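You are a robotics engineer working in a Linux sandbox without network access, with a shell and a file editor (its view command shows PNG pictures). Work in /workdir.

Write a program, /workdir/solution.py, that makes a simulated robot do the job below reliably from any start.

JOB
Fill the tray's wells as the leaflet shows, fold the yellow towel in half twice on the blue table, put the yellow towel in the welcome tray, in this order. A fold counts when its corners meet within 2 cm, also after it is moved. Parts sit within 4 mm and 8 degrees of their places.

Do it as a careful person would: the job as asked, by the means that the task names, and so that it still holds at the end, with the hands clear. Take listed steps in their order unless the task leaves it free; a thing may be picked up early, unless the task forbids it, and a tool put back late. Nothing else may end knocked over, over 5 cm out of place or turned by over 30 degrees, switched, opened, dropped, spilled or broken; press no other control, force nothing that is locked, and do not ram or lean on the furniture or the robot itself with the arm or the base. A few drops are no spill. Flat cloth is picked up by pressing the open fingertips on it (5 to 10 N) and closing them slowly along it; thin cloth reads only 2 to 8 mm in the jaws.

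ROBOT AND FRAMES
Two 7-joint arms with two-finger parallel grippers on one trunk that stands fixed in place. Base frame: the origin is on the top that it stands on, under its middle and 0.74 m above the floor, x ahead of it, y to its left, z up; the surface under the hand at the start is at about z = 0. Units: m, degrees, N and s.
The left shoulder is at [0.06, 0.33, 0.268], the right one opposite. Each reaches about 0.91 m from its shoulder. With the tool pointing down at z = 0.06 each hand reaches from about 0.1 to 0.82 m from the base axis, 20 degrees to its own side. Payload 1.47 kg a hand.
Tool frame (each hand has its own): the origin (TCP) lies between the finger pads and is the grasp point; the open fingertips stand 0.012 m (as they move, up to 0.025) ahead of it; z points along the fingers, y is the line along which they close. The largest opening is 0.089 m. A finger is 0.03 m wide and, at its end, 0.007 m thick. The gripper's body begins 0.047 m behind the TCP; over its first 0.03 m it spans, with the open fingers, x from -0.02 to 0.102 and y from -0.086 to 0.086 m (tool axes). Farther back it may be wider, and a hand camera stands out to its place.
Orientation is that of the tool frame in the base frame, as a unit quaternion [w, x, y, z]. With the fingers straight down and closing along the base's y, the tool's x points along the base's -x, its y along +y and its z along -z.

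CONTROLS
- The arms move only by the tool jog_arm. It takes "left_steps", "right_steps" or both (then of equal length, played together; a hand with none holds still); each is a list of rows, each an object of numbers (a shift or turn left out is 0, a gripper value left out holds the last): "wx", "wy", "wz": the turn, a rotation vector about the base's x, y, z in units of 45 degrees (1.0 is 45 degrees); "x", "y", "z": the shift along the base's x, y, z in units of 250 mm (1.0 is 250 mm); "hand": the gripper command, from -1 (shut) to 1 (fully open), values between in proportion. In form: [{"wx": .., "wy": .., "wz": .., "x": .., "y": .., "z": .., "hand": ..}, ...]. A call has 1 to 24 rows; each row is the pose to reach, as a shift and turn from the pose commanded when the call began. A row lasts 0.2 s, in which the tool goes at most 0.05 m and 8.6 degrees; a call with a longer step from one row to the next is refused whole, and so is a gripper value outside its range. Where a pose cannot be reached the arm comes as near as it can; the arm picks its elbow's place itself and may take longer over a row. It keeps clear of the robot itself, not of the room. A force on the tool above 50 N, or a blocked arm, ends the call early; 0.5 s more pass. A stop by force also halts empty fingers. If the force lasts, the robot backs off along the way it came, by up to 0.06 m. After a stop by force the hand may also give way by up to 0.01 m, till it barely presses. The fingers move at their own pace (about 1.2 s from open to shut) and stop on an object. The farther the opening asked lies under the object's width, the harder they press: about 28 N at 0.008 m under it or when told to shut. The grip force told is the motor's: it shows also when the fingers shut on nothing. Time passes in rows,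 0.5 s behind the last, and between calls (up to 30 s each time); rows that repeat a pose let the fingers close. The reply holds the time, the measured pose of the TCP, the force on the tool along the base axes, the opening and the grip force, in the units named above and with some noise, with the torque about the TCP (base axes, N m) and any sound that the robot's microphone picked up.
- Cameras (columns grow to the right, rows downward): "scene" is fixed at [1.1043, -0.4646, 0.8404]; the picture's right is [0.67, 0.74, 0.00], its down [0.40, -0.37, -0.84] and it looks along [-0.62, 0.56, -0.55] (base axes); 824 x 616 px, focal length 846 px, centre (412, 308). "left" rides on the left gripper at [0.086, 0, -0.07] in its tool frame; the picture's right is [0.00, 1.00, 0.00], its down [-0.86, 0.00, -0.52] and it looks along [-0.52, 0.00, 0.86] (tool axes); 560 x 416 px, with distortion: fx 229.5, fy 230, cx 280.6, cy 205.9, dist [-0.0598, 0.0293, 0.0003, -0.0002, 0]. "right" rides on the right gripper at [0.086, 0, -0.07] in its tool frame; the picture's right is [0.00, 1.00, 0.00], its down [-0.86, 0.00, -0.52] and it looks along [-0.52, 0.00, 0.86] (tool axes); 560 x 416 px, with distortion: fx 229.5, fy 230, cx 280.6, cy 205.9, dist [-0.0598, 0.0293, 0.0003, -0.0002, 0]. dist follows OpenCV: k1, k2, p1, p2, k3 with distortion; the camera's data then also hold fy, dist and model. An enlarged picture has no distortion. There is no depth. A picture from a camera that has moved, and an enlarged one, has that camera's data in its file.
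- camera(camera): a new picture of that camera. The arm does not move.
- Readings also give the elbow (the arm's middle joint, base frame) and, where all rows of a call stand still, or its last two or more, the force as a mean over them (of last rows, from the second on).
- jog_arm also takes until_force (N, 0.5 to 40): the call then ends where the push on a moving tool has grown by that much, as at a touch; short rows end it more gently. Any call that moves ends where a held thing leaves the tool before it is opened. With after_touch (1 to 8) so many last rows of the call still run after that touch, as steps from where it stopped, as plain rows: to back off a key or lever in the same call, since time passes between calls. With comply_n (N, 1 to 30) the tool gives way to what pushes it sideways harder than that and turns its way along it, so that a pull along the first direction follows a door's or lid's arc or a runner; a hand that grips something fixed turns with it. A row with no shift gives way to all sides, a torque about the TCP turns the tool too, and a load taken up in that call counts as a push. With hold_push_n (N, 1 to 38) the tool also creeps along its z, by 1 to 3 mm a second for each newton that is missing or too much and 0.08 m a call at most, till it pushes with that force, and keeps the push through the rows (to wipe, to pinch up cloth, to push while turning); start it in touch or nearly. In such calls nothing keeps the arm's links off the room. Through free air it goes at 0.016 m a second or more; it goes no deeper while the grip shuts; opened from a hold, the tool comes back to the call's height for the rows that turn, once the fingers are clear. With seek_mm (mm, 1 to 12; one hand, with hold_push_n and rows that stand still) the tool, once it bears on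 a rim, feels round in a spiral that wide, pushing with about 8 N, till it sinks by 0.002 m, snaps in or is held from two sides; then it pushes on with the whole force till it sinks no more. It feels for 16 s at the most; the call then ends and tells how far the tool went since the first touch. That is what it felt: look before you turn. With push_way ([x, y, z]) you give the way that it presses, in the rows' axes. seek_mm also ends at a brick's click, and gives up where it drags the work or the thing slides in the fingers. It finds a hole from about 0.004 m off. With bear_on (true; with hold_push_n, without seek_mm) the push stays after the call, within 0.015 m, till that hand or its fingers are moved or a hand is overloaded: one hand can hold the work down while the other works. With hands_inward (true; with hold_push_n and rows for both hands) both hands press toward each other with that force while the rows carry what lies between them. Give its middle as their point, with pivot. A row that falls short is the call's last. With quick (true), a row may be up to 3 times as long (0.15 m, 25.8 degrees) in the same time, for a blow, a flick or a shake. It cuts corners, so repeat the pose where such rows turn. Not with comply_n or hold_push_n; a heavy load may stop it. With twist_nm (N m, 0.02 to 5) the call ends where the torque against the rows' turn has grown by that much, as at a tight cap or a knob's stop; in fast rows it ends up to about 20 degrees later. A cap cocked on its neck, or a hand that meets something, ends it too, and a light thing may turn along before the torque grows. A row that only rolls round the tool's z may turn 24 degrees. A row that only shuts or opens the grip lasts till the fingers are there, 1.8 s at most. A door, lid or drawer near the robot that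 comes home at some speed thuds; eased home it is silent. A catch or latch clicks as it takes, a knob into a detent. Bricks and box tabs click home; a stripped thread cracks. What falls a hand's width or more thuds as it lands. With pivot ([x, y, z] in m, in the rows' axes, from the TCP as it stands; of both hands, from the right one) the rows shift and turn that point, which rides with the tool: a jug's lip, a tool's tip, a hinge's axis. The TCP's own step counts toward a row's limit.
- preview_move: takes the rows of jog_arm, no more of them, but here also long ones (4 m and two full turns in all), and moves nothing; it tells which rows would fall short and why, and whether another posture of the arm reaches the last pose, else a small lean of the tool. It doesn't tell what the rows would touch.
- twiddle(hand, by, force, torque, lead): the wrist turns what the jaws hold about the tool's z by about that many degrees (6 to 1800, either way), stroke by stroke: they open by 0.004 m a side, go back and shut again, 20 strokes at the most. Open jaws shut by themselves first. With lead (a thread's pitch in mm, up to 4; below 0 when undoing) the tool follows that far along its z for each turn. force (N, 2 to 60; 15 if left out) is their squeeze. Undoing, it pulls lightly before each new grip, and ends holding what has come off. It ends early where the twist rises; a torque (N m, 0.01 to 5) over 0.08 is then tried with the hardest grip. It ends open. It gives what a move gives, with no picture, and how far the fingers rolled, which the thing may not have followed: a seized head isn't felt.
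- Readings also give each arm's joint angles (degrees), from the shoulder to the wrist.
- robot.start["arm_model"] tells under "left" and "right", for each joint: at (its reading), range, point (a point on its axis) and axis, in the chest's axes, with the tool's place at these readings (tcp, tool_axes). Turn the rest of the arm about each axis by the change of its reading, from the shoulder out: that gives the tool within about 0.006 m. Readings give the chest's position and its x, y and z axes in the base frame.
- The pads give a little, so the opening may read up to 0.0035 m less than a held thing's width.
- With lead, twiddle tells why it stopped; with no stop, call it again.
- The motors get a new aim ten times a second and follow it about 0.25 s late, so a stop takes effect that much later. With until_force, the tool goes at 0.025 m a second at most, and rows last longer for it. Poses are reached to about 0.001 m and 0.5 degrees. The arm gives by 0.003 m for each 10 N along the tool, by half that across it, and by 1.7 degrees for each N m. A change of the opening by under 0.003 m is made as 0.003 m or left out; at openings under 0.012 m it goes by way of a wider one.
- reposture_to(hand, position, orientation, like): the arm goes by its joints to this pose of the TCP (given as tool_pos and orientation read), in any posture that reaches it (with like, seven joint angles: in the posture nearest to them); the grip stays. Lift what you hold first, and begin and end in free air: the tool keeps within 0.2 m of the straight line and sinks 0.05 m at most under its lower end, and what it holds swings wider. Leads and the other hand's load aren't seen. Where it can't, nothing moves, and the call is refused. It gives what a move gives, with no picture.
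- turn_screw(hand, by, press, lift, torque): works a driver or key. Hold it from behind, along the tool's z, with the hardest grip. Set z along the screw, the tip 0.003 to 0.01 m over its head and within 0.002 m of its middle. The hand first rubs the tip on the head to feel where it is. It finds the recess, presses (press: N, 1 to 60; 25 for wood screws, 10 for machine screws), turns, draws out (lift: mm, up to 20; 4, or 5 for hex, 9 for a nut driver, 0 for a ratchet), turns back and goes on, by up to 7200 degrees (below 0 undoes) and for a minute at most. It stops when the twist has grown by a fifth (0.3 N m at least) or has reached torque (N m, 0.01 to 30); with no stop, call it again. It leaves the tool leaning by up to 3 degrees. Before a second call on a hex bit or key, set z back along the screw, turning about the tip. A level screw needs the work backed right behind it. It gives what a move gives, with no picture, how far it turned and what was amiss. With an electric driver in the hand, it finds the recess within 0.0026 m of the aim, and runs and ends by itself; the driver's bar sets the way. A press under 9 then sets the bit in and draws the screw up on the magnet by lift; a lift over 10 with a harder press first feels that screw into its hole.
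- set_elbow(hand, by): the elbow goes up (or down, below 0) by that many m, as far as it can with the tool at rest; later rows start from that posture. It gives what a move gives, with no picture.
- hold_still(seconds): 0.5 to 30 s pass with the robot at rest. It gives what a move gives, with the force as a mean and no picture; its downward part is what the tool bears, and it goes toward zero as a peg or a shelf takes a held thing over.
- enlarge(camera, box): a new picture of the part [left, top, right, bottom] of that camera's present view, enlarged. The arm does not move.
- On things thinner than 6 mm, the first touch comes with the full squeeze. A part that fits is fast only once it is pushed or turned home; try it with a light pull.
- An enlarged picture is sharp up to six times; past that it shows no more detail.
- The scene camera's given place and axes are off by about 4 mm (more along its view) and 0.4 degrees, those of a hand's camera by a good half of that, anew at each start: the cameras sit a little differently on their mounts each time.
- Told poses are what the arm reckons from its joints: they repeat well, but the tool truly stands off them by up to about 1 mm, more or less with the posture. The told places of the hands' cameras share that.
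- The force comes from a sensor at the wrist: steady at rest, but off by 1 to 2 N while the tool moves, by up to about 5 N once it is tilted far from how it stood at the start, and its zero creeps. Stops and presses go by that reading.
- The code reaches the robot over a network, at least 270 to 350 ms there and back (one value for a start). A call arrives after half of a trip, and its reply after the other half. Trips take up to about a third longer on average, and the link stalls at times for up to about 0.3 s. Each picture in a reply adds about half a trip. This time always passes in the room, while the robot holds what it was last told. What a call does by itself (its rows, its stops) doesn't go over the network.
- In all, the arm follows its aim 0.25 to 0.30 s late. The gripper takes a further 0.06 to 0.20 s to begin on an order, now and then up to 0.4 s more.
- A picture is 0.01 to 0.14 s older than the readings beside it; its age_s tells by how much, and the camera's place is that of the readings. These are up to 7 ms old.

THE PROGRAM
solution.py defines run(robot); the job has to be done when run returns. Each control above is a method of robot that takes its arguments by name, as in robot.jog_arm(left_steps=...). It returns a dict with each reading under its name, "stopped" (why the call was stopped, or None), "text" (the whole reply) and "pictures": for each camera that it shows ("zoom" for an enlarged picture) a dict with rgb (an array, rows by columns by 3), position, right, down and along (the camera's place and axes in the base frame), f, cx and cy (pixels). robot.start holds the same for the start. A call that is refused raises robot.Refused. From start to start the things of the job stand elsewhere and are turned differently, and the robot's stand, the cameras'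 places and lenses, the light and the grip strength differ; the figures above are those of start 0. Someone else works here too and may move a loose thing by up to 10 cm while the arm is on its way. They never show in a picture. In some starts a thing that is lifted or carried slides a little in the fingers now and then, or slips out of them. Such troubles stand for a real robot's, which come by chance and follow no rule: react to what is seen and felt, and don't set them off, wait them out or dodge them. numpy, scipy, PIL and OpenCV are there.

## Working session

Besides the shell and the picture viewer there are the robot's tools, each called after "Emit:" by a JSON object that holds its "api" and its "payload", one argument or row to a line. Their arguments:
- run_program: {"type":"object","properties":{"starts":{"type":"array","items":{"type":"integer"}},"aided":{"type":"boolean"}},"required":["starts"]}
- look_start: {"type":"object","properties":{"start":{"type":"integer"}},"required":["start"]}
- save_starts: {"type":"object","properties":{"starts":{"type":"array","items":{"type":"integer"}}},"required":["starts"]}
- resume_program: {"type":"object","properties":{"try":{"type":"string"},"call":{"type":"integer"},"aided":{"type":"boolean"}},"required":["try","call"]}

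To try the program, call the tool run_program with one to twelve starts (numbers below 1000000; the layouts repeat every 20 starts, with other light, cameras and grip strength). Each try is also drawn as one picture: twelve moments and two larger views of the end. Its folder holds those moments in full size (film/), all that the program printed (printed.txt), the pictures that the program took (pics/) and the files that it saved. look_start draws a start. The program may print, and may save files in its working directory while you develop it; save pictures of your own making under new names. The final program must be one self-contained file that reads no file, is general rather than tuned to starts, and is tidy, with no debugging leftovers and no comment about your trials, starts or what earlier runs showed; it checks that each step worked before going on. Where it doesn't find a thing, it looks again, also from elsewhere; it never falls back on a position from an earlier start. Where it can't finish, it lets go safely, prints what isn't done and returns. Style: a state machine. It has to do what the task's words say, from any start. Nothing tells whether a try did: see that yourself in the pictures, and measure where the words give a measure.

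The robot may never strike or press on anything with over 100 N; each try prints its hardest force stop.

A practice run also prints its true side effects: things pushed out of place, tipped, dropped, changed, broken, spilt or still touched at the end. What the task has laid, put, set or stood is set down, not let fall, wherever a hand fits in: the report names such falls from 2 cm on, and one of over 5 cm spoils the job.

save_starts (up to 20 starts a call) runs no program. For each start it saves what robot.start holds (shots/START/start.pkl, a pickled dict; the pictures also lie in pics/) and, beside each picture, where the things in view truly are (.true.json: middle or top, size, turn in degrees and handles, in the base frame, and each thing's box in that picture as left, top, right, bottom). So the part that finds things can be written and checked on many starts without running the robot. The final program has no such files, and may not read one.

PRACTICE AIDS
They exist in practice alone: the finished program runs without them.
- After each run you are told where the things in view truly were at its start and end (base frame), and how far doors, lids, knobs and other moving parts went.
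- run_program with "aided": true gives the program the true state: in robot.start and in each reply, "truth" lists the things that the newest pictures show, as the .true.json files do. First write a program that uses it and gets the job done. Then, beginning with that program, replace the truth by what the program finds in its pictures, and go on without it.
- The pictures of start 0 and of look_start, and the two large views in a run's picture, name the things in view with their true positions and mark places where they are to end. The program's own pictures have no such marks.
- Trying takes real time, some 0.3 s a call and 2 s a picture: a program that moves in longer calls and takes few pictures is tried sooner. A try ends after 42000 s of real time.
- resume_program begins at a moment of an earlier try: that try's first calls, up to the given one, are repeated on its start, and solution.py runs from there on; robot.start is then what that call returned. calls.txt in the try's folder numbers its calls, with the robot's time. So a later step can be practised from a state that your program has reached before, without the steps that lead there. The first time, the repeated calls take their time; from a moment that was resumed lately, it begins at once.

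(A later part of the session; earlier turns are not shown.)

```bash
cd /workdir/dev; cat p6_parts.py; cat dbg.py
```

```text
from p5_outline import *
#<
# ----------------------------------------------------------------------------
# What is known of the table
# ----------------------------------------------------------------------------

PARKED = {"left": Pose(np.array([0.43, 0.58, 0.32]), downward(0.0)),
          "right": Pose(np.array([0.33, -0.62, 0.32]), downward(-45.0))}
SURE = 0.42                  # the merit from which a part counts as found


class State(enum.Enum):
    SURVEY = "survey"
    CHOOSE = "choose_part"
    SEARCH = "search_part"
    TAKE = "take_part"
    SEAT = "seat_part"
    SET_DOWN = "set_part_down"
    CHECK_WELLS = "check_wells"
    VIEW_TOWEL = "view_towel"
    SPREAD = "spread_towel"
    DRAW_OUT = "draw_towel_out"
    FIRST_FOLD = "make_first_fold"
    CHECK_STRIP = "check_strip"
    SECOND_FOLD = "make_second_fold"
    CHECK_PACKET = "check_packet"
    STOW = "stow_packet"
    CHECK_STOWED = "check_stowed"
    RECOVER = "recover"
    DONE = "done"


class GiveUp(Exception):
    """The job cannot be finished."""


def lookout(y, x=0.43, z=0.32, yaw=0.0, pitch=-15.0):
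    return Pose(np.array([x, y, z]), downward(yaw, pitch))


def spots_around(middle, size, cell):
    return Grid(middle, size, cell).points(0.0).reshape(-1, 3)


def levelled(pose):
    return standing(at(pose.p, 0.0), heading(pose.R[:, 0]))


def apart(a, b):
    return float(np.linalg.norm(a.p[:2] - b.p[:2]))


def aligned(part, pose, old):
    """The pose, turned about the part's own axis to the look-alike that is nearest to an old pose."""
    turns = pose.R @ turn(np.outer(np.arange(0.0, 360.0, 1.0 if part.is_round else part.step), UP))
    return Pose(pose.p, turns[np.einsum("kij,ij->k", turns, old.R).argmax()])


class Scene:
    """The hands' cameras, and where they last showed the tray, the parts and the heaped towel."""

    def __init__(self, body, start):
        self.body = body
        self.mounts, self.table_colours = {}, {}
        for hand in HANDS:
            view = View(start["pictures"][hand])
            tool = Pose(np.array(start[hand + "_tool_pos"]), orientation_of(start[hand + "_orientation"]))
            shift, support = find_mount(view, tool, start[hand + "_opening"])
            self.mounts[hand] = np.concatenate([shift * (support > 0.6), np.zeros(3)])
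            self.table_colours[hand] = view.table_colour
        self.tray = None
        self.places = {}         # the poses of the loose parts
        self.seated = []         # the parts in their wells
        self.heap = np.zeros((0, 4))

    def look(self, hand):
        picture = self.body.call("camera", camera=hand)["pictures"][hand]
        return View(picture, self.mounts[hand], self.table_colours[hand])

    def park(self, hand):
        if np.linalg.norm(self.body.pose(hand).p - PARKED[hand].p) > 0.02:
            self.body.travel({hand: [PARKED[hand]]})

    def look_from(self, hand, pose):
        """A picture from this pose, with the other arm out of the way; None if the arm cannot get there."""
        try:
            self.park(OTHER[hand])
            self.body.travel({hand: [pose]})
        except OutOfReach:
            return None
        return self.look(hand)

    def empty(self):
        return [part for part in PARTS if part not in self.seated]

    def in_wells(self):
        return [(part, seat(part, self.tray)) for part in self.seated]

    def pillars(self, but, heap=True):
        """Upright cylinders that cover the other parts and the towel."""
        things = [(part, pose) for part, pose in [*self.places.items(), *self.in_wells()] if part is not but]
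        clear = np.full(len(self.heap), heap)
        for pose in self.places.values():
            clear &= np.linalg.norm(self.heap[:, :2] - pose.p[:2], axis=1) > 0.04
        return np.vstack([[[*SHOULDER["left"], 0.05, 0.3]], self.heap[clear], *(part.pillars(pose) for part, pose in things)])

    def find_near(self, part, views, pose, reach):
        """The part's pose within this reach of where it was, or None."""
        spots = spots_around(placed(pose, part.middle), (2 * reach,) * 2, 0.004 if reach < 0.03 else 0.008)
        found, merit = find_part(part, views, spots, fallen=not is_upright(pose))
        return aligned(part, found, pose) if merit > SURE else None

    def find_again(self, part, views):
        pose = self.places[part]
        return self.find_near(part, views, pose, 0.012) or self.find_near(part, views, pose, 0.125)

    def neighbours_moved(self, view, spot, but):
        """Looks anew at the loose parts round a spot. True if one of them is not where it was."""
        moved = False
        for part, pose in list(self.places.items()):
            if part is not but and apart(pose, spot) < 0.19 and is_upright(pose):
                found = self.find_again(part, [view])
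                if found and apart(found, pose) > 0.012 and part_merit(part, [view], found) > 1.4 * SURE:
                    self.places[part], moved = found, True
        return moved

    def see_tray(self, view, held=()):
        """Finds the tray in this picture. True if it is there."""
        in_the_way = [*held, *self.in_wells()]
        tray = find_tray(view, self.empty(), in_the_way, self.tray)
        if tray is None and self.tray is not None and self.empty():
            tray = find_tray(view, self.empty(), in_the_way)
        if tray is not None:
            self.tray = levelled(tray)
        return tray is not None

    def seek_tray(self, held=lambda: ()):
        """Looks for the tray from several places. True if it is found."""
        for pose in (PARKED["left"], lookout(0.45, 0.4), lookout(0.72, 0.38, yaw=30.0), lookout(0.6, 0.3, pitch=0.0),
                     lookout(0.58, 0.5, 0.42)):
            view = self.look_from("left", pose)
            if view and self.see_tray(view, held()):
                return True
        return False

    def views_of_wells(self):
        """Pictures from over the row of wells, taken one by one as they are asked for."""
        row = placed(self.tray, [WELL_ROW, 0.0, 0.0])
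        square = heading(self.tray.R[:, 0])
        yaws = sorted((square, square + 180.0), key=lambda yaw: abs(wrap(yaw - azimuth("left", row))))
        for yaw in [yaws[0], yaws[0] + 50.0, yaws[1], yaws[0] - 50.0]:
            view = self.look_from("left", lookout(row[1], row[0], 0.23, yaw, 0.0))
            if view:
                yield view

    def looks_seated(self, part, view):
        pose = seat(part, self.tray)
        edges = stands_in_well(part, view, self.tray)
        colours = colour_scores(part, [view], placed(pose, [part.middle]), pose.R[None])[0]
        return edges > 0.82 or (edges > 0.6 and colours > 0.3)


# ----------------------------------------------------------------------------
# States: filling the wells
# ----------------------------------------------------------------------------

PART_SPOTS = spots_around((0.24, 0.0), (0.54, 0.92), 0.008)
TABLE_SPOTS = spots_around((0.18, 0.25), (0.66, 1.44), 0.008)
SEARCH_PLACES = [("left", lookout(0.1)), ("right", lookout(-0.15)), ("left", lookout(0.36)), ("left", PARKED["left"]),
                 ("left", lookout(0.72, 0.38, yaw=30.0)), ("right", lookout(-0.36)),
                 ("left", lookout(0.08, 0.28, yaw=-30.0, pitch=-25.0)), ("right", lookout(-0.08, 0.28, yaw=30.0, pitch=-25.0))]


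class PartStates:
    """The states that put the parts into their wells."""

    def __init__(self, body, scene):
        self.body, self.scene = body, scene
        self.carry = None        # the planned carry
        self.holding = False
        self.least_hang = 0.0    # how far the held part's foot was under the TCP when it was taken
        self.felt_home = set()   # the parts that were felt to sink into their wells
        self.wanted = None       # the part to search for
        self.lost_at = {}        # where each part was last seen or held
        self.second_views = {}   # an earlier picture of each fallen part
        self.failed = []         # (hand, tool pose) of holds that did not work
        self.tries = Counter()

    def survey(self):
        body, scene = self.body, self.scene
        body.travel({"left": [PARKED["left"]], "right": [lookout(-0.12)]}, FULL_OPENING)
        over_tray, views = scene.look("left"), [scene.look("right")]
        body.travel({"left": [lookout(0.22)], "right": [PARKED["right"]]})
        views.append(scene.look("left"))
        scene.heap = Outline(views).pillars()
        for part in scene.empty():
            pose, merit = find_part(part, views, PART_SPOTS)
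            if merit > SURE:
                scene.places[part] = pose
        if not (scene.see_tray(over_tray) or scene.seek_tray()):
            raise GiveUp("the tray was not found")
        return State.CHOOSE

    def shunned(self, hand, tool):
        return any(hand == other and np.linalg.norm(tool.p - pose.p) < 0.02 and np.linalg.norm(turn_between(tool.R, pose.R)) < 25
                   for other, pose in self.failed)

    def plan(self, part, aside=False):
        scene = self.scene
        for heap in (True, False):
            carry = plan_carry(self.body, part, scene.places[part], scene.tray, scene.pillars(part, heap), self.shunned, aside)
            if carry:
                return carry
        return None

    def choose_part(self):
        """Plans the next carry: the leaflet's next part, or a neighbour that is in its way."""
        scene = self.scene
        if not scene.empty():
            return State.CHECK_WELLS
        part = scene.empty()[0]
        self.tries[part] += 1
        if self.tries[part] > 16:
            raise GiveUp(f"the {part.name} could not be put into its well")
        unseen = [other for other in scene.empty() if other not in scene.places and not self.tries[other, "search"]]
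        if part not in scene.places or unseen:
            self.wanted = unseen[0] if unseen else part
            return State.SEARCH
        self.carry = self.plan(part)
        for other in sorted(scene.places, key=lambda other: apart(scene.places[other], scene.places[part]))[1:3]:
            if self.carry is None and apart(scene.places[other], scene.places[part]) < 0.14:
                self.carry = self.plan(other, aside=True)
        if self.carry is None:
            self.failed = self.failed[len(self.failed) // 2 + 1:]
            return self.lose(part)
        return State.TAKE

    def lose(self, part):
        """Forgets where the part is."""
        if part in self.scene.places:
            self.lost_at[part] = self.scene.places.pop(part)
        self.second_views.pop(part, None)
        return State.CHOOSE

    def search_part(self):
        """Looks for a part, standing or fallen, from more and more places."""
        part, scene = self.wanted, self.scene
        self.tries[part, "search"] += 1
        near = self.lost_at.get(part, lookout(0.0))
        places = sorted(SEARCH_PLACES, key=lambda place: apart(place[1], near))
        if part in self.lost_at:
            hand = "left" if near.p[1] > 0.0 else "right"
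            places.insert(0, (hand, Pose(at(near.p, 0.28), downward(azimuth(hand, near.p), -5.0))))
        doubtful = []
        for hand, pose in places:
            view = scene.look_from(hand, pose)
            if view is None:
                continue
            found, merit = find_part(part, [view], TABLE_SPOTS[np.linalg.norm(TABLE_SPOTS - at(pose.p, 0.0), axis=1) < 0.5], True)
            if merit > 1.4 * SURE and self.confirm(part, found, view):
                return State.CHOOSE
            if 0.5 * SURE < merit <= 1.4 * SURE:
                doubtful.append((merit, found, view))
        for _, found, view in sorted(doubtful, key=lambda entry: -entry[0])[:3]:
            if self.confirm(part, found, view):
                return State.CHOOSE
        if part in self.felt_home:
            scene.seated.append(part)
        elif self.tries[part, "search"] > 1 and part is scene.empty()[0]:
            raise GiveUp(f"the {part.name} was not found")
        return State.CHOOSE

    def confirm(self, part, pose, first_view):
        """Takes a closer look at what may be the part. True if it is."""
        scene, middle = self.scene, placed(pose, part.middle)
        hand = "left" if middle[1] > 0.0 else "right"
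        outward = azimuth(hand, middle)
        for yaw, ahead in ((outward + 40.0, 0.04), (outward - 40.0, 0.04), (outward, 0.13)):
            view = scene.look_from(hand, Pose(at(middle[:2] + ahead * direction(yaw), 0.2), downward(yaw, -10.0)))
            if view:
                found, merit = find_part(part, [first_view, view], spots_around(middle, (0.1, 0.1), 0.006), True)
                if merit > SURE:
                    if is_upright(found) and apart(found, seat(part, scene.tray)) < 0.008 and found.p[2] < 0.016:
                        scene.seated.append(part)
                    else:
                        scene.places[part], self.second_views[part] = found, view
                        self.felt_home.discard(part)
                return merit > SURE
        return False

    def take_part(self):
        body, scene = self.body, self.scene
        part, hand, hold, width = self.carry[:4]
        planned = scene.places[part]
        scene.park(OTHER[hand])
        self.failed.append((hand, compose(planned, hold)))
        body.travel({hand: pick_path(compose(planned, hold))}, open_for(width))
        view = scene.look(hand)
        pose = scene.find_again(part, [view] if is_upright(planned) else [view, self.second_views.get(part, view)])
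        if pose is None:
            self.failed.pop()
            return self.lose(part)
        scene.places[part] = pose
        tool = compose(pose, hold)
        crowded = scene.neighbours_moved(view, pose, part) and hand_room(tool, open_for(width), scene.pillars(part)) < 0.002
        if crowded or apart(pose, planned) > 0.015 or np.linalg.norm(turn_between(pose.R, planned.R)) > 20:
            self.failed.pop()
            return State.CHOOSE

        tool = raised(tool, max(0.0, 0.002 - tip_height(tool)))
        body.move({hand: raised(tool, CLEAR_HEIGHT - 0.015 - tip_height(tool))})
        if body.move({hand: tool}, until_force=6) and body.pose(hand).p[2] > tool.p[2] + 0.005:
            raise Setback(f"the fingers met something over the {part.name}")
        body.grip([hand], width - 0.006)
        if not -0.0047 < body.opening(hand) - width < 0.004:
            raise Setback(f"the jaws did not close on the {part.name}")
        self.holding = True
        self.failed.pop()
        self.carry = self.carry._replace(hold=compose(inverse(pose), body.pose(hand)))
        self.least_hang = self.carry.hold.p[2]
        self.lose(part)
        body.jog({hand: line(tool, raised(tool, 0.03), 0.0075) + line(raised(tool, 0.03), over(tool, 0.0), 0.025)})
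        self.check_grip()
        return State.SEAT if self.carry.into_well else State.SET_DOWN

    def still_holds(self):
        return self.holding and self.body.opening(self.carry.hand) > self.carry.width - 0.0052

    def check_grip(self):
        if not self.still_holds():
            raise Setback(f"the {self.carry.part.name} is no longer in the jaws")

    def held_pose(self):
        return compose(self.body.pose(self.carry.hand), inverse(self.carry.hold))

    def see_hold(self, felt=False):
        """A new picture from the carrying hand; it tells how the part now sits in the jaws."""
        part, hand = self.carry[:2]
        self.check_grip()
        view, tool = self.scene.look(hand), self.body.pose(hand)
        pose = part_in_hand(part, view, tool, self.carry.hold, felt)
        if pose is not None:
            self.carry = self.carry._replace(hold=compose(inverse(pose), tool))
        return view

    def highest_foot(self):
        """How high the held part's foot can be at most, since it can only have slid down."""
        return self.body.pose(self.carry.hand).p[2] - self.least_hang

    def lower_part(self, goal, above):
        """Lowers the held part from this height over a pose till it touches."""
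        hand, tool = self.carry.hand, compose(goal, self.carry.hold)
        self.body.move({hand: raised(tool, above)}, step=0.02)
        self.body.move({hand: raised(tool, -0.012)}, until_force=3)
        self.check_grip()

    def let_go(self, spare):
        body, hand = self.body, self.carry.hand
        body.grip([hand], min(self.carry.width + spare, FULL_OPENING))
        self.holding = False
        tool = body.pose(hand)
        body.move({hand: over(tool, tip_height(tool))}, step=0.025)

    def come_over_well(self):
        """Takes the held part over its well, wherever the tray now is. False if that cannot be done."""
        body, scene = self.body, self.scene
        part, hand, _, width = self.carry[:4]
        planned_for = scene.tray
        for _ in range(4):
            if apart(scene.tray, planned_for) > 0.015:
                goals = well_goals(part, scene.tray, self.carry.hold, width, scene.pillars(part))
                goal = next((goal for goal in goals if body.can_do(hand, set_path(compose(goal, self.carry.hold)))), None)
                if goal is None:
                    return False
                self.carry, planned_for = self.carry._replace(goal=goal), scene.tray
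            body.travel({hand: set_path(compose(self.carry.goal, self.carry.hold))})
            view = self.see_hold()
            if not (scene.see_tray(view, [(part, self.held_pose())]) or scene.seek_tray(lambda: [(part, self.held_pose())])):
                return False
            if apart(scene.tray, planned_for) <= 0.015 and apart(self.held_pose(), self.carry.goal) < 0.04:
                self.carry = self.carry._replace(goal=compose(scene.tray, compose(inverse(planned_for), self.carry.goal)))
                return True
        return False

    def aim_at_well(self, spin, felt):
        """Where the held part has to go, from one picture of both it and its well; None if the well is not seen there."""
        scene, part = self.scene, self.carry.part
        view = self.see_hold(felt)
        in_the_way = [(part, self.held_pose()), *scene.in_wells()]
        tray, support = tray_by_wells(view, scene.tray, scene.empty()[:2], in_the_way, 0.003)
        if support < 0.45:
            return None
        scene.tray = levelled(tray)
        return compose(tray, spin)

    def seat_part(self):
        body, scene = self.body, self.scene
        part, hand = self.carry[:2]
        depth = WELL_TOP - TRAY_FLOOR
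        if not self.come_over_well():
            return State.SET_DOWN
        goal, spin = self.carry.goal, compose(inverse(scene.tray), self.carry.goal)
        if hand_room(compose(goal, self.carry.hold), self.carry.width + 0.012, scene.pillars(part)) < -0.002:
            return State.SET_DOWN
        body.move({hand: raised(compose(goal, self.carry.hold), depth + 0.015)}, step=0.025)
        on_rim = False
        for attempt in range(4):
            aim = self.aim_at_well(spin, felt=on_rim)
            if aim is None and self.tries[part, "well"] < 2:
                self.tries[part, "well"] += 1
                body.move({hand: over(body.pose(hand), self.held_pose().p[2])})
                return State.SEAT
            goal = aim or goal
            self.lower_part(goal, depth + 0.012)
            foot = self.held_pose().p[2]
            on_rim = -0.005 < self.highest_foot() - WELL_TOP < 0.02
            if on_rim:
                felt = raised(self.held_pose(), WELL_TOP - foot)
                self.carry = self.carry._replace(hold=compose(inverse(felt), body.pose(hand)))
                if attempt > 0:
                    body.call("jog_arm", **{hand + "_steps": [{"z": 0.0}] * 3}, hold_push_n=8, seek_mm=4, push_way=[0, 0, -1])
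            elif TRAY_FLOOR + 0.004 < foot < WELL_TOP:
                body.move({hand: body.shifted(hand, (TRAY_FLOOR - foot - 0.004) * UP)}, until_force=7)
            foot = self.held_pose().p[2]
            if self.highest_foot() < WELL_TOP - 0.006 and foot < TRAY_FLOOR + 0.012:
                self.check_grip()
                self.let_go(0.012)
                self.felt_home.add(part)
                scene.seated.append(part)
                if not scene.looks_seated(part, scene.look(hand)):
                    self.verify([part])
                return State.CHOOSE
            body.move({hand: body.shifted(hand, (WELL_TOP + 0.015 - foot) * UP)}, step=0.02)
        body.move({hand: over(body.pose(hand), self.held_pose().p[2])})
        return State.SET_DOWN

    def verify(self, parts):
        """Looks at the wells from both sides. A part that does not show in its well is searched for, once."""
        scene = self.scene
        for view in itertools.islice(scene.views_of_wells(), 2):
            parts = [part for part in parts if not scene.looks_seated(part, view)]
            if not parts:
                return
        for part in parts:
            self.tries[part, "doubt"] += 1
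            if self.tries[part, "doubt"] <= 2:
                scene.seated.remove(part)
                self.lost_at[part] = seat(part, scene.tray)

    def set_part_down(self):
        """Stands the held part on a free place of the table."""
        body, scene = self.body, self.scene
        part, hand = self.carry[:2]
        goal = None if self.carry.into_well else self.carry.goal
        for _ in range(3):
            if goal is None:
                goals = table_goals(self.carry.hold, hand, scene.pillars(part))
                goal = next((goal for goal in goals if body.can_do(hand, set_path(compose(goal, self.carry.hold)))), None)
                if goal is None:
                    raise Setback(f"there is no place to stand the {part.name}")
            body.travel({hand: set_path(compose(goal, self.carry.hold))})
            moved = scene.neighbours_moved(self.see_hold(), goal, part)
            if not moved or pillar_gaps(goal.p, scene.pillars(part)) > 0.06:
                break
            goal = None
        else:
            raise Setback(f"the place for the {part.name} is not free")
        self.lower_part(goal, 0.025)
        if self.held_pose().p[2] > 0.02:
            raise Setback(f"the {part.name} met something over the table")
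        scene.places[part] = levelled(self.held_pose())
        self.let_go(SPARE_OPENING)
        return State.CHOOSE

    def check_wells(self):
        if not self.scene.seek_tray():
            raise GiveUp("the tray was not found again")
        self.verify(PARTS)
        return State.CHOOSE if self.scene.empty() else State.VIEW_TOWEL

    def recover(self):
        """After a setback: a part that is still held is stood on the table; else the hand lets go and rises."""
        body = self.body
        body.call("hold_still", seconds=0.5)
        if self.carry is None:
            return State.CHOOSE if self.scene.tray else State.SURVEY
        part, hand = self.carry[:2]
        if self.still_holds():
            self.tries[part, "stuck"] += 1
            if self.tries[part, "stuck"] <= 3:
                body.move({hand: over(body.pose(hand), min(self.held_pose().p[2], CLEAR_HEIGHT))})
                self.carry = self.carry._replace(into_well=True)
                return State.SET_DOWN
            body.move({hand: body.shifted(hand, -self.held_pose().p[2] * UP)}, until_force=3)
        if self.holding:
            self.lost_at[part] = self.held_pose()
        if self.holding or tip_height(body.pose(hand)) < CLEAR_HEIGHT - 0.02:
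            body.grip([hand], open_for(self.carry.width))
            self.holding = False
            body.move({hand: over(body.pose(hand), min(tip_height(body.pose(hand)), CLEAR_HEIGHT - 0.02))})
            self.lose(part)
        return State.CHOOSE
import time, numpy as np, pickle, json, os
class Spy:
    """dev wrapper: logs every call to log.txt, keeps truth"""
    def __init__(s,robot):
        s._r=robot; s.start=robot.start; s.Refused=robot.Refused; s.t0=time.time(); s.f=open('log.txt','w'); s.truth={}; s.n=0; s.last=robot.start; s._tr(robot.start); s.lastpic=None
    def _tr(s,r):
        for t in r.get('truth') or []: s.truth[t['name']]=t
    def thing(s,n): return next(t for k,t in s.truth.items() if n in k)
    def log(s,*a): print(*a,file=s.f,flush=True)
    def __getattr__(s,name):
        def f(**k):
            s.n+=1
            d={a:(len(v) if a.endswith('steps') else v) for a,v in k.items() if a not in('like','orientation','position')}
            try: r=getattr(s._r,name)(**k)
            except s.Refused as e: s.log(s.n,name,d,'REFUSED',e); raise
            s._tr(r); x=''
            if 'left_tool_pos' in r:
                s.last=r
                for h in ('left','right'):
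                    if h+'_steps' in k or k.get('hand')==h: x+=f" |{h[0]} {r[h+'_tool_pos']} o={r[h+'_opening']} F={r[h+'_ft_force']} e={r[h+'_elbow'][0]:.2f}"
            ex=[l[:150] for l in r['text'].split('\n') if any(w in l for w in ['reach','sound','heard','short','stopped','first touch','hardest'])]
            s.log(f"{s.n} t={s.last['t']:.0f}/{time.time()-s.t0:.0f}",name,d,x,*ex)
            if r.get('pictures') and r.get('truth'):
                import glob
                fs=sorted(glob.glob('pics/*.png'))
                if fs: json.dump(r['truth'],open(fs[-1].replace('.png','.true.json'),'w'))
            return r
        return f
    def towel(s,m='',cam='scene',show=True):
        s.camera(camera=cam); t=s.thing('towel'); C=np.array(t['own_corners'])
        msg=f"[{s.last['t']:.0f}/{time.time()-s.t0:.0f}] {m} C={(C*1000).round().astype(int).tolist()} open={t['lies_open']} top={t['top_z']} o={s.last['left_opening']},{s.last['right_opening']}"
        s.log(msg)
        if show: print(msg,flush=True)
        return C
```

```bash
cd /workdir/dev; cat p5_outline.py; cat p2_view.py; cat p3_things.py; cat lg; cat mm.py
```

```text
from p4_plan import *
#<
# ----------------------------------------------------------------------------
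# The towel's outline
# ----------------------------------------------------------------------------

TOWEL_LENGTH, TOWEL_WIDTH = 0.48, 0.29     # roughly; the folds go by what is measured
WHOLE_TABLE = Grid((0.3, 0.22), (0.56, 1.42), 0.0015)
SPACING = 0.002                            # between the points of an outline

# index: its place in the outline; sides: the two edges' directions away from it; quality: 1 for a crisp right angle
Corner = namedtuple("Corner", "p index sides quality")


def left_of(v):
    return np.stack([-v[..., 1], v[..., 0]], -1)


def fit_line(points):
    """A point of the best line through the points, its direction (first to last) and how far they stray."""
    middle = points.mean(0)
    _, spread, axes = np.linalg.svd(points - middle, full_matrices=False)
    return middle, axes[0] * np.sign(axes[0] @ (points[-1] - points[0]) + 1e-12), spread[1] / np.sqrt(len(points))


def cloth_in(view):
    """For each pixel of a hand's camera, whether it shows the towel, and whether the gripper is in the way."""
    yellow = view.colour("yellow")
    stripe = view.colour("stripe") * cv2.dilate(yellow, disc(22))
    gripper = cv2.morphologyEx((view.colour("black") > 0.5).astype(np.uint8), cv2.MORPH_OPEN, disc(2))
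    gripper = cv2.dilate(gripper, disc(5))
    gripper[-45:] = 1
    return yellow, stripe, gripper.astype(np.float32)


class Outline:
    """The towel as it lies on a level plane: its mask, its outline (anticlockwise) and the corners in that."""

    def __init__(self, views, grid=WHOLE_TABLE, level=0.004):
        self.grid = grid
        spots = grid.points(level)
        cloth, known = np.ones(grid.shape), np.zeros(grid.shape, bool)
        for view in views:
            yellow, stripe, gripper = (view.sample(image, spots) for image in cloth_in(view))
            seen = view.sees(spots) & (gripper < 0.5)
            cloth = np.where(seen, np.minimum(cloth, np.maximum(yellow, stripe * (spots[..., 0] < TABLE_FRONT - 0.005))), cloth)
            known |= seen
        mask = ((cloth > 0.5) & known).astype(np.uint8)
        mask = cv2.morphologyEx(cv2.morphologyEx(mask, cv2.MORPH_CLOSE, disc(2)), cv2.MORPH_OPEN, np.ones((3, 3), np.uint8))
        self.mask = ndimage.binary_fill_holes(largest_blob(mask))
        self.area = self.mask.sum() * grid.cell ** 2
        self.points, self.corners = np.zeros((0, 2)), []
        if self.area > 0.002:
            self.trace(ndimage.binary_erosion(known, iterations=3))

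    def trace(self, known):
        contour = max(cv2.findContours(self.mask.astype(np.uint8), cv2.RETR_EXTERNAL, cv2.CHAIN_APPROX_NONE)[0], key=len)
        ring = self.grid.to_xy(ndimage.gaussian_filter1d(contour[::-1, 0].astype(float), 1.0, axis=0, mode="wrap"))
        way = np.concatenate([[0.0], np.cumsum(np.linalg.norm(np.diff(ring, axis=0, append=ring[:1]), axis=1))])
        marks = np.arange(0.0, way[-1], SPACING)
        self.points = np.stack([np.interp(marks, way, np.append(column, column[0])) for column in ring.T], 1)
        self.real = self.grid.read(known, self.points) > 0.5
        ahead, behind = np.roll(self.points, -9, 0) - self.points, self.points - np.roll(self.points, 9, 0)
        self.bends = np.degrees(np.arctan2((left_of(behind) * ahead).sum(1), (behind * ahead).sum(1)))
        peaks = (self.bends > 40) & (self.bends == ndimage.maximum_filter1d(self.bends, 19, mode="wrap"))
        for index in np.flatnonzero(peaks):
            if self.real.take(range(index - 10, index + 11), mode="wrap").all():
                self.corners.append(self.corner_at(index))

    def corner_at(self, index):
        lines = []
        for sign in (-1, 1):
            some = (index + sign * np.arange(3, 19)) % len(self.points)
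            lines.append(fit_line(self.points[some[self.real[some]]]))
        (a, u, stray_a), (b, v, stray_b) = lines
        tip = self.points[index]
        if abs(left_of(u) @ v) < 0.3:
            return Corner(tip, index, (u, v), 0.0)
        crossing = a + u * (left_of(v) @ (b - a)) / (left_of(v) @ u)
        blunt = np.linalg.norm(crossing - tip)
        quality = (band(np.degrees(np.arccos(u @ v)), 76.0, 104.0, 22.0) * ramp(blunt, 0.012, 0.005)
                   * ramp(max(stray_a, stray_b), 0.0025, 0.001))
        return Corner(crossing if blunt < 0.008 else tip, index, (u, v), float(quality))

    @property
    def middle(self):
        return self.grid.to_xy(np.mean(np.nonzero(self.mask), 1)[::-1])

    def between(self, first, second):
        """The indices of the outline from one corner on to another."""
        return (first.index + np.arange((second.index - first.index) % len(self.points) + 1)) % len(self.points)

    def is_hem(self, first, second):
        """Whether the outline runs smoothly and nearly straight from one corner on to the other."""
        run = self.between(first, second)
        chord = np.linalg.norm(second.p - first.p)
        return len(run) > 40 and len(run) * SPACING < 1.08 * chord and np.abs(self.bends[run[12:-12]]).max() < 25

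    def corner_near(self, xy, reach):
        near = [corner for corner in self.corners if np.linalg.norm(corner.p - xy) < reach]
        return min(near, key=lambda corner: np.linalg.norm(corner.p - xy) - 0.02 * corner.quality, default=None)

    def covers(self, xy):
        return self.grid.read(self.mask, xy) > 0.5

    def pillars(self):
        """Upright cylinders that cover the towel as a heap."""
        depth = ndimage.distance_transform_edt(self.mask)[::12, ::12] * self.grid.cell
        xy = self.grid.points(0.0)[::12, ::12][depth > 0.015]
        tops = np.minimum(0.012 + depth[depth > 0.015], 0.065)
        return np.column_stack([xy[:, :2], np.full(len(xy), 0.012), tops])

    def pinch_spot(self, tip, along, opening):
        """The place nearest to a tip where both fingertips, closing along this direction, stand on cloth."""
        across = left_of(along)
        feet = np.array([side * (opening / 2 + out) * along + width * across
                         for side in (-1, 1) for out in (0.0, 0.0095) for width in (-0.018, 0.0, 0.018)])
        spots = Grid(tip, (0.16, 0.16), 0.002, heading(along)).points(0.0)[..., :2].reshape(-1, 2)
        costs = np.linalg.norm(spots - tip, axis=1) + 0.012 * (~self.covers(spots[:, None] + feet)).sum(1)
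        return spots[costs.argmin()]


def around(xy, size=0.24):
    return Grid(xy, (size, size), 0.001)


def hanging_pairs(outline):
    """Pairs of corners (left, right) by which the towel should hang out well, the best first.

    Each comes with whether the two are the ends of a long hem.
    """
    options = []
    for left, right in itertools.permutations(outline.corners, 2):
        chord = left.p - right.p
        span, along = np.linalg.norm(chord), unit(chord)
        if span < 0.24 or along[1] < 0.5:
            continue
        forward = -left_of(along)
        behind = (outline.points @ forward).max() - left.p @ forward
        lined_up = ramp(-left.sides[0] @ along, 0.85, 0.97) + ramp(right.sides[1] @ along, 0.85, 0.97)
        long_hem = (abs(span - TOWEL_LENGTH) < 0.06 and outline.is_hem(right, left)
                    and min(left.quality, right.quality) > 0.25)
        merit = (3.0 * long_hem - 6.0 * abs(span - TOWEL_LENGTH) + 0.5 * (left.quality + right.quality)
                 + 0.3 * lined_up - 3.0 * behind + 0.5 * along[1])
        options.append((merit, left, right, long_hem))
    return [option[1:] for option in sorted(options, key=lambda option: -option[0])]


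def rectangle_of(outline):
    """The box round the outline (middle, long axis, length, width) and the share of it that is cloth."""
    (x, y), (a, b), angle = cv2.minAreaRect(outline.points.astype(np.float32) * 1000)
    axis = direction(angle + 90.0 * (b > a))
    return np.array([x, y]) / 1000, axis * np.sign(axis[1] + 1e-9), max(a, b) / 1000, min(a, b) / 1000, outline.area * 1e6 / (a * b)
from p1_motion import *
#<
# ----------------------------------------------------------------------------
# Pictures
# ----------------------------------------------------------------------------

TABLE_FRONT = 0.51
CAMERA_IN_TOOL = np.array([0.086, 0.0, -0.07])


class Grid:
    """A raster on a level plane: columns along u, rows along v (u turned left)."""

    def __init__(self, middle, size, cell, angle=0.0):
        self.cell = cell
        self.axes = np.array([direction(angle), direction(angle + 90.0)])
        self.shape = (int(size[1] / cell) + 1, int(size[0] / cell) + 1)
        self.origin = np.asarray(middle, float)[:2] - (np.array(self.shape[::-1]) - 1) * cell / 2 @ self.axes

    def to_xy(self, cells):
        return self.origin + np.asarray(cells, float) * self.cell @ self.axes

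    def to_cell(self, xy):
        return (np.asarray(xy, float)[..., :2] - self.origin) @ self.axes.T / self.cell

    def points(self, z):
        xy = self.to_xy(np.stack(np.meshgrid(np.arange(self.shape[1]), np.arange(self.shape[0])), -1))
        return np.dstack([xy, np.full(self.shape, z)])

    def read(self, raster, xy):
        cells = self.to_cell(xy)
        return ndimage.map_coordinates(raster.astype(np.float32), [cells[..., 1], cells[..., 0]], order=1)


class View:
    """A picture with its camera. Colours are told relative to the table's blue."""

    def __init__(self, picture, mount=None, usual_table_colour=(108.0, 131.0, 151.0)):
        self.told_position = np.array(picture["position"], float)
        told = np.array([picture["right"], picture["down"], picture["along"]], float)
        self.told_axes = Rotation.from_matrix(told).as_matrix()
        self.focal = np.array([picture["f"], picture.get("fy", picture["f"])])
        self.centre = np.array([picture["cx"], picture["cy"]])
        self.dist = picture.get("dist")
        self.remount(np.zeros(6) if mount is None else mount)
        self.rgb = cv2.GaussianBlur(picture["rgb"].astype(np.float32), (0, 0), 0.7) + 4.0
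        self.size = np.array(self.rgb.shape[1::-1])
        self.table_colour = self.find_table_colour(usual_table_colour)
        self.shades = (self.rgb / self.table_colour.mean()).astype(np.float32)
        red, green, blue = np.moveaxis(np.log(self.rgb / self.table_colour), 2, 0)
        # warmth, greenness and lightness; all three are 0 on the table
        self.tones = np.dstack([red - blue, green - (red + blue) / 2, (red + green + blue) / 3]).astype(np.float32)
        self.likeness = {}

    def colour(self, *names):
        """For each pixel, how well it fits any of these colours."""
        if names not in self.likeness:
            self.likeness[names] = np.max([COLOURS[name](*np.moveaxis(self.tones, 2, 0)) for name in names], 0)
        return self.likeness[names]

    def remount(self, mount):
        """Corrects the told camera place by a shift (m) and a turn (degrees) in its own axes."""
        self.position = self.told_position + mount[:3] @ self.told_axes
        self.axes = turn(mount[3:]) @ self.told_axes

    def find_table_colour(self, usual):
        spots = Grid((0.25, 0.25), (0.5, 1.2), 0.008).points(0.0).reshape(-1, 3)
        colours = self.sample(self.rgb, spots[self.sees(spots)])
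        colours = colours[(colours[:, 2] > 1.1 * colours[:, 0]) & (colours[:, 2] > 50)]
        return np.median(colours, 0) if len(colours) > 20 else np.array(usual)

    def project(self, points):
        local = (np.asarray(points, float) - self.position) @ self.axes.T
        plane = local[..., :2] / np.maximum(local[..., 2:], 1e-3)
        if self.dist is not None:
            k1, k2, p1, p2, k3 = self.dist
            x, y = plane[..., 0], plane[..., 1]
            r = np.minimum(x * x + y * y, 4.0)
            plane = np.stack([x * k + 2 * p1 * x * y + p2 * (r + 2 * x * x),
                              y * k + p1 * (r + 2 * y * y) + 2 * p2 * x * y], -1)
        return plane * self.focal + self.centre - 0.5

    def rays(self, pixels):
        plane = (np.asarray(pixels, float) + 0.5 - self.centre) / self.focal
        if self.dist is not None:
            plane = cv2.undistortPoints(plane.reshape(-1, 1, 2), np.eye(3), np.array(self.dist, float)).reshape(plane.shape)
        return np.concatenate([plane, np.ones(plane.shape[:-1] + (1,))], -1) @ self.axes

    def on_level(self, pixels, z):
        rays = self.rays(pixels)
        return self.position + rays * ((z - self.position[2]) / np.minimum(rays[..., 2:], -1e-3))

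    def sees(self, points, border=2):
        pixels = self.project(points)
        ahead = (np.asarray(points) - self.position) @ self.axes[2] > 0.02
        return ahead & np.all((pixels >= border) & (pixels <= self.size - 1 - border), -1)

    @staticmethod
    def read(image, pixels):
        flat = np.clip(pixels, -1e4, 1e4).astype(np.float32).reshape(-1, 2)
        padded = np.zeros((-(-max(len(flat), 1) // 1024) * 1024, 2), np.float32)
        padded[:len(flat)] = flat
        values = cv2.remap(image, padded.reshape(-1, 1024, 2), None, cv2.INTER_LINEAR, borderMode=cv2.BORDER_REPLICATE)
        return values.reshape(len(padded), -1)[:len(flat)].reshape(pixels.shape[:-1] + image.shape[2:])

    def sample(self, image, points):
        return self.read(image, self.project(points))


def ramp(values, zero, one):
    return np.clip((values - zero) / (one - zero), 0.0, 1.0)


def band(values, low, high, soft):
    return ramp(values, low - soft, low) * ramp(values, high + soft, high)


# How well a pixel's warmth w, greenness g and lightness l fit each colour, from 0 to 1.
COLOURS = {
    "blue": lambda w, g, l: ramp(w, 0.3, 0.2) * band(g - 0.3 * np.minimum(w, 0) + 0.05 * np.maximum(l, 0), 0.052, 0.2, 0.025),
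    "hollow": lambda w, g, l: COLOURS["blue"](w, g, l) * ramp(l, 0.2, -0.1),
    "green": lambda w, g, l: ramp(g, 0.18, 0.27) * ramp(w, 0.75, 0.6),
    "orange": lambda w, g, l: ramp(w, 1.15, 1.35) * ramp(g, 0.18, 0.11),
    "pink": lambda w, g, l: ramp(g, -0.075, -0.115) * band(w, 0.38, 0.68, 0.12),
    "brown": lambda w, g, l: ramp(g, 0.0, -0.04) * band(w, 0.85, 1.3, 0.2) * ramp(l, 0.2, 0.0),
    "label": lambda w, g, l: band(g, -0.07, 0.03, 0.04) * band(w, 0.33, 0.6, 0.12),
    "white": lambda w, g, l: COLOURS["label"](w, g, l) * ramp(l, -0.5, 0.0),
    "oak": lambda w, g, l: band(w, 0.75, 1.6, 0.15) * band(g, -0.01, 0.11, 0.04),
    "yellow": lambda w, g, l: ramp(w, 0.6, 0.8) * ramp(g - 0.07 * w, 0.04, 0.08),
    "stripe": lambda w, g, l: band(w, 0.27, 0.7, 0.08) * band(g, -0.06, 0.2, 0.03) * ramp(l, -0.45, -0.25),
    "black": lambda w, g, l: ramp(l, -0.8, -1.0) * band(w, 0.1, 0.7, 0.1),
}


def disc(radius):
    return cv2.getStructuringElement(cv2.MORPH_ELLIPSE, (2 * int(radius) + 1,) * 2)


def largest_blob(mask):
    count, labels, stats, _ = cv2.connectedComponentsWithStats(mask.astype(np.uint8))
    if count < 2:
        return np.zeros(mask.shape, bool)
    return labels == 1 + np.argmax(stats[1:, cv2.CC_STAT_AREA])
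from p2_view import *
#<
# ----------------------------------------------------------------------------
# The parts and the tray
# ----------------------------------------------------------------------------

TRAY_HALF = np.array([0.15, 0.16])
TRAY_RIM, WELL_TOP, TRAY_FLOOR = 0.034, 0.030, 0.006
WELL_ROW = -0.104            # the wells' x in the tray's frame
BED_MIDDLE = 0.038           # the x of the towel's compartment


def lathe(profile):
    """Points of a body turned about z, from its (radius, z) profile in mm."""
    circle = direction(np.arange(0.0, 360.0, 7.5)).T
    return np.array([[*(radius * c), z] for radius, z in profile for c in circle]) / 1000


def bottle(radius, shoulder, neck, top, colour, cap_colour):
    """A bottle's body and cap, from its measures in mm."""
    body = [(radius, 0.0), (radius, shoulder), (0.7 * radius + 2.9, 0.4 * shoulder + 0.6 * neck), (9.6, neck)]
    return [(lathe(body), colour), (lathe([(9.1, neck), (9.1, top - 0.7), (8.4, top)]), cap_colour)]


def rounded_box(size, radius):
    """Points of a box with rounded edges that stands on z = 0, from its size in mm."""
    ways = np.array([unit(way) for way in itertools.product((0, 1, 2), repeat=3) if any(way)])
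    corner = np.array(size) / 2 - radius + radius * ways
    points = np.vstack([corner * signs for signs in itertools.product((-1, 1), repeat=3)])
    return (points + [0, 0, size[2] / 2]) / 1000


class Part:
    """A part's shape (convex pieces with their colours) and its well. Its origin is under its foot."""

    def __init__(self, name, pieces, grip_height, well_y, well_half, step):
        self.name, self.pieces, self.grip_height = name, pieces, grip_height
        self.well, self.well_half = np.array([WELL_ROW, well_y]), np.array(well_half)
        self.step = step         # it looks alike when turned by multiples of this angle
        self.points = np.vstack([points for points, _ in pieces])
        self.half = self.points.max(0)[:2]
        self.height = self.points[:, 2].max()
        self.is_round = step < 90
        self.middle = self.height / 2 * UP
        self.skin, self.normals, self.paints = self.sample_skin()

    def sample_skin(self):
        """Points all over the surface, their normals and the colours that each may have."""
        ways = Rotation.random(90, random_state=1).apply(UP) * [*self.half, self.height / 2]
        faces = ConvexHull(self.points).equations
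        along = ways @ faces[:, :3].T
        reach = np.where(along > 1e-9, -(faces[:, 3] + faces[:, :3] @ self.middle) / np.maximum(along, 1e-9), np.inf)
        skin, normals = self.middle + 0.9 * reach.min(1)[:, None] * ways, faces[reach.argmin(1), :3]
        (body, colour), (_, top_colour) = self.pieces[0], self.pieces[-1]
        paints = []
        for point, normal in zip(skin, normals):
            level = point[2] / body[:, 2].max()
            if level > 1 or normal[2] > 0.9:
                paints.append((top_colour,))
                point[:2] *= 0.75 if level > 1 else 1.0
            elif len(self.pieces) == 1 and abs(normal[1]) > 0.9 and level > 0.42 and abs(point[0]) < 0.018:
                paints.append(("label",))
            else:
                paints.append((colour, "label") if top_colour in ("white", "brown") and level > 0.35 else (colour,))
        return skin, normals, paints

    def width(self, across):
        return float(np.ptp(self.points @ across))

    def pillars(self, pose):
        """Upright cylinders that cover the part at this pose."""
        radius, spare = self.half[1], self.half[0] - self.half[1]
        spots = placed(pose, [[x, 0.0, z] for x in {-spare, 0.0, spare} for z in np.linspace(0.1, 0.9, 4) * self.height])
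        top = placed(pose, self.points)[:, 2].max()
        return np.array([[x, y, radius + 0.001, top] for x, y, _ in spots])


# In the leaflet's order.
PARTS = [
    Part("tumbler", [(lathe([(27.4, 0), (28.1, 84.6)]), "blue"), (lathe([(25.7, 84.7)]), "hollow")],
         0.062, 0.1156, (0.0285, 0.0285), 15),
    Part("shampoo", bottle(15.4, 53.4, 61.0, 77.2, "green", "white"), 0.054, 0.0487, (0.0165, 0.0165), 15),
    Part("gel", bottle(14.1, 60.6, 67.8, 84.2, "orange", "white"), 0.056, -0.0043, (0.0152, 0.0152), 15),
    Part("lotion", bottle(13.1, 67.5, 74.6, 91.2, "white", "brown"), 0.060, -0.0553, (0.014, 0.014), 15),
    Part("soap", [(rounded_box((48.4, 18.9, 61.3), 2.8), "pink")], 0.055, -0.1099, (0.0256, 0.0106), 180),
]


def seat(part, tray, spin=0.0):
    """The part's pose in its well."""
    return compose(tray, standing(at(part.well, TRAY_FLOOR), spin))


def is_upright(pose):
    return pose.R[2, 2] > 0.95
#!/bin/bash
d=$(ls -d /workdir/runs/${1:-*}* | tail -1)
grep -vE "camera|^\[" $d/log.txt | sed -E "s/hardest press[^N]*N//; s/'(left|right)_steps': /\1/g; s/stopped in row ([0-9]+) \(([a-z]+) hand\)/STOP \1 \2/; s/the force on the tool changed.*//; s/jog_arm //" | cut -c1-${2:-230}
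import sys,glob,cv2,numpy as np,os
cols=int(sys.argv[1]); fs=[]
for a in sys.argv[2:]:
    run,pat,sl=(a.split('/')+['',':'])[:3]; sl=sl or ':'
    for d in (sorted(glob.glob(f'/workdir/runs/{run}*'),key=lambda d:int(d.split('start')[1])) if run!='last' else sorted(glob.glob('/workdir/runs/*'))[-1:]):
        f=[f for f in sorted(glob.glob(d+'/pics/*.png')) if not os.path.basename(f).startswith('000') and any(p in os.path.basename(f) for p in pat.split(','))]
        try: x=eval('f['+sl+']')
        except IndexError: continue
        fs+=x if isinstance(x,list) else [x]
w=int(os.environ.get('W',1600))//cols; h=w*3//4; ims=[]
for f in fs:
    im=cv2.resize(cv2.imread(f),(w,h),interpolation=cv2.INTER_AREA); cv2.putText(im,f.split('/')[3].replace('_start','s')+' '+os.path.basename(f)[:-4],(4,16),0,0.5,(0,0,255),1); ims.append(im)
while len(ims)%cols: ims.append(np.zeros_like(ims[0]))
cv2.imwrite('/workdir/view/a.jpg',np.vstack([np.hstack(ims[i:i+cols]) for i in range(0,len(ims),cols)]),[1,88]); print(len(fs))
```

```bash
cd /workdir; cat runs/031_start1/printed.txt | head -60; ls runs/031_start1/pics | head -80; cat dev/t25.py | head -60
```

```text
1-4 VIEW_TOWEL 196,189,9 313,321,3 296,258,64 343,87,3 o0.25 > DRAW_O
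15-18 VIEW_TOWEL 400,-80,5 314,155,7 464,-81,3 378,-318,4 o0.40 > SPREAD
30-33 VIEW_TOWEL 420,-109,3 198,261,8 404,53,3 183,-284,3 o0.64 > SPREAD
47-50 VIEW_TOWEL 447,-217,3 378,274,3 239,215,8 213,-190,3 o0.89 > FIRST_
strip: 0.509 by 0.156, fill 0.95
67-72 CHECK_STRIP 457,-212,9 450,264,8 457,257,3 459,-240,11 o0.51 > SECOND
SECOND_FOLD: jog_arm was refused: row 7 steps farther than a row can; nothing moved
83-86 VIEW_TOWEL 464,-226,9 452,261,8 458,254,3 461,-243,10 o0.51 > FIRST_
101-104 VIEW_TOWEL 227,-235,5 221,224,15 270,282,3 383,-198,12 o0.66 > FIRST_
strip: 0.506 by 0.161, fill 0.92
122-127 CHECK_STRIP 433,-249,3 435,251,3 429,251,10 432,-236,13 o0.50 > SECOND
SECOND_FOLD: jog_arm was refused: row 7 steps farther than a row can; nothing moved
141-144 VIEW_TOWEL 433,-251,3 436,247,3 431,248,10 439,-239,12 o0.51 > DRAW_O
155-158 VIEW_TOWEL 434,-191,3 359,269,3 382,291,3 442,-177,16 o0.47 > SPREAD
SPREAD: the left hand has lost the towel
RECOVER: stopped in row 5 (left hand): the held thing left the tool
end VIEW_TOWEL call 176 t 545 real 2966
140_left.json
140_left.png
141_scene.json
141_scene.png
141_scene.true.json
143_left.json
143_left.png
143_left.true.json
144_right.json
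144_right.png
144_right.true.json
149_right.json
149_right.png
149_right.true.json
159_left.json
159_left.png
159_left.true.json
160_right.json
160_right.png
160_right.true.json
163_left.json
163_left.png
163_left.true.json
164_right.json
164_right.png
164_right.true.json
177_left.json
177_left.png
177_left.true.json
178_right.json
178_right.png
178_right.true.json
182_left.json
182_left.png
182_left.true.json
183_right.json
183_right.png
183_right.true.json
196_left.json
196_left.png
196_left.true.json
197_right.json
197_right.png
197_right.true.json
199_left.json
199_left.png
199_left.true.json
200_right.json
200_right.png
200_right.true.json
209_left.json
209_left.png
209_left.true.json
210_right.json
210_right.png
210_right.true.json
217_left.json
217_left.png
217_left.true.json
218_right.json
218_right.png
218_right.true.json
220_left.json
220_left.png
220_left.true.json
221_right.json
221_right.png
221_right.true.json
227_left.json
227_left.png
227_left.true.json
235_left.json
235_left.png
235_left.true.json
236_right.json
236_right.png
236_right.true.json
238_left.json
238_left.png
238_left.true.json
from dat import *
from p5_outline import *
import time
def drawo(o,v,C=None,pairs=True):
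    g=o.grid; im=topview(v,g,0.004,0)
    P=lambda xy: tuple(int(round(c)) for c in g.to_cell(xy))
    for p,r in zip(o.points[::2],o.real[::2] if len(o.points) else []): cv2.circle(im,P(p),0,(0,0,255) if r else (255,0,0),-1)
    for c in o.corners: cv2.circle(im,P(c.p),5,(0,int(255*c.quality),255-int(255*c.quality)),1)
    if C is not None:
        for c in C: cv2.drawMarker(im,P(c),(255,0,255),1,5)
    if pairs:
        for l,r,hem in hanging_pairs(o)[:1]:
            u=unit(l.p-r.p); cv2.line(im,P(o.pinch_spot(l.p,u,0.045)),P(o.pinch_spot(r.p,u,0.045)),(0,160,0) if hem else (0,0,0),1)
    return np.ascontiguousarray(im[::-1,::-1].transpose(1,0,2))
if __name__=='__main__':
    ims=[]; G=Grid((0.32,0.02),(0.42,0.78),0.0015)
    F=[survey_files(s)[2] for s in (0,2,5,12)]+[f'/workdir/runs/{r}_start1/pics/{n}.png' for r,n in (('016','101_left'),('018','150_left'),('019','180_left'),('021','182_left'),('022','203_left'),('024','237_left'),('023','221_left'),('029','265_right'))]
    for f in F:
        v=view_of(f); t0=time.time(); o=Outline([v],G); t=thing(f,'towel'); C=np.array(t['own_corners']) if t else None
        print(f[-30:],round(o.area,3),[(c.p*1000).round().astype(int).tolist()+[round(c.quality,1)] for c in o.corners if c.quality>0.3],round(time.time()-t0,2),None if C is None else (C[:,:2]*1000).astype(int).tolist())
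        ims.append(drawo(o,v,C))
    show(ims,3)
```

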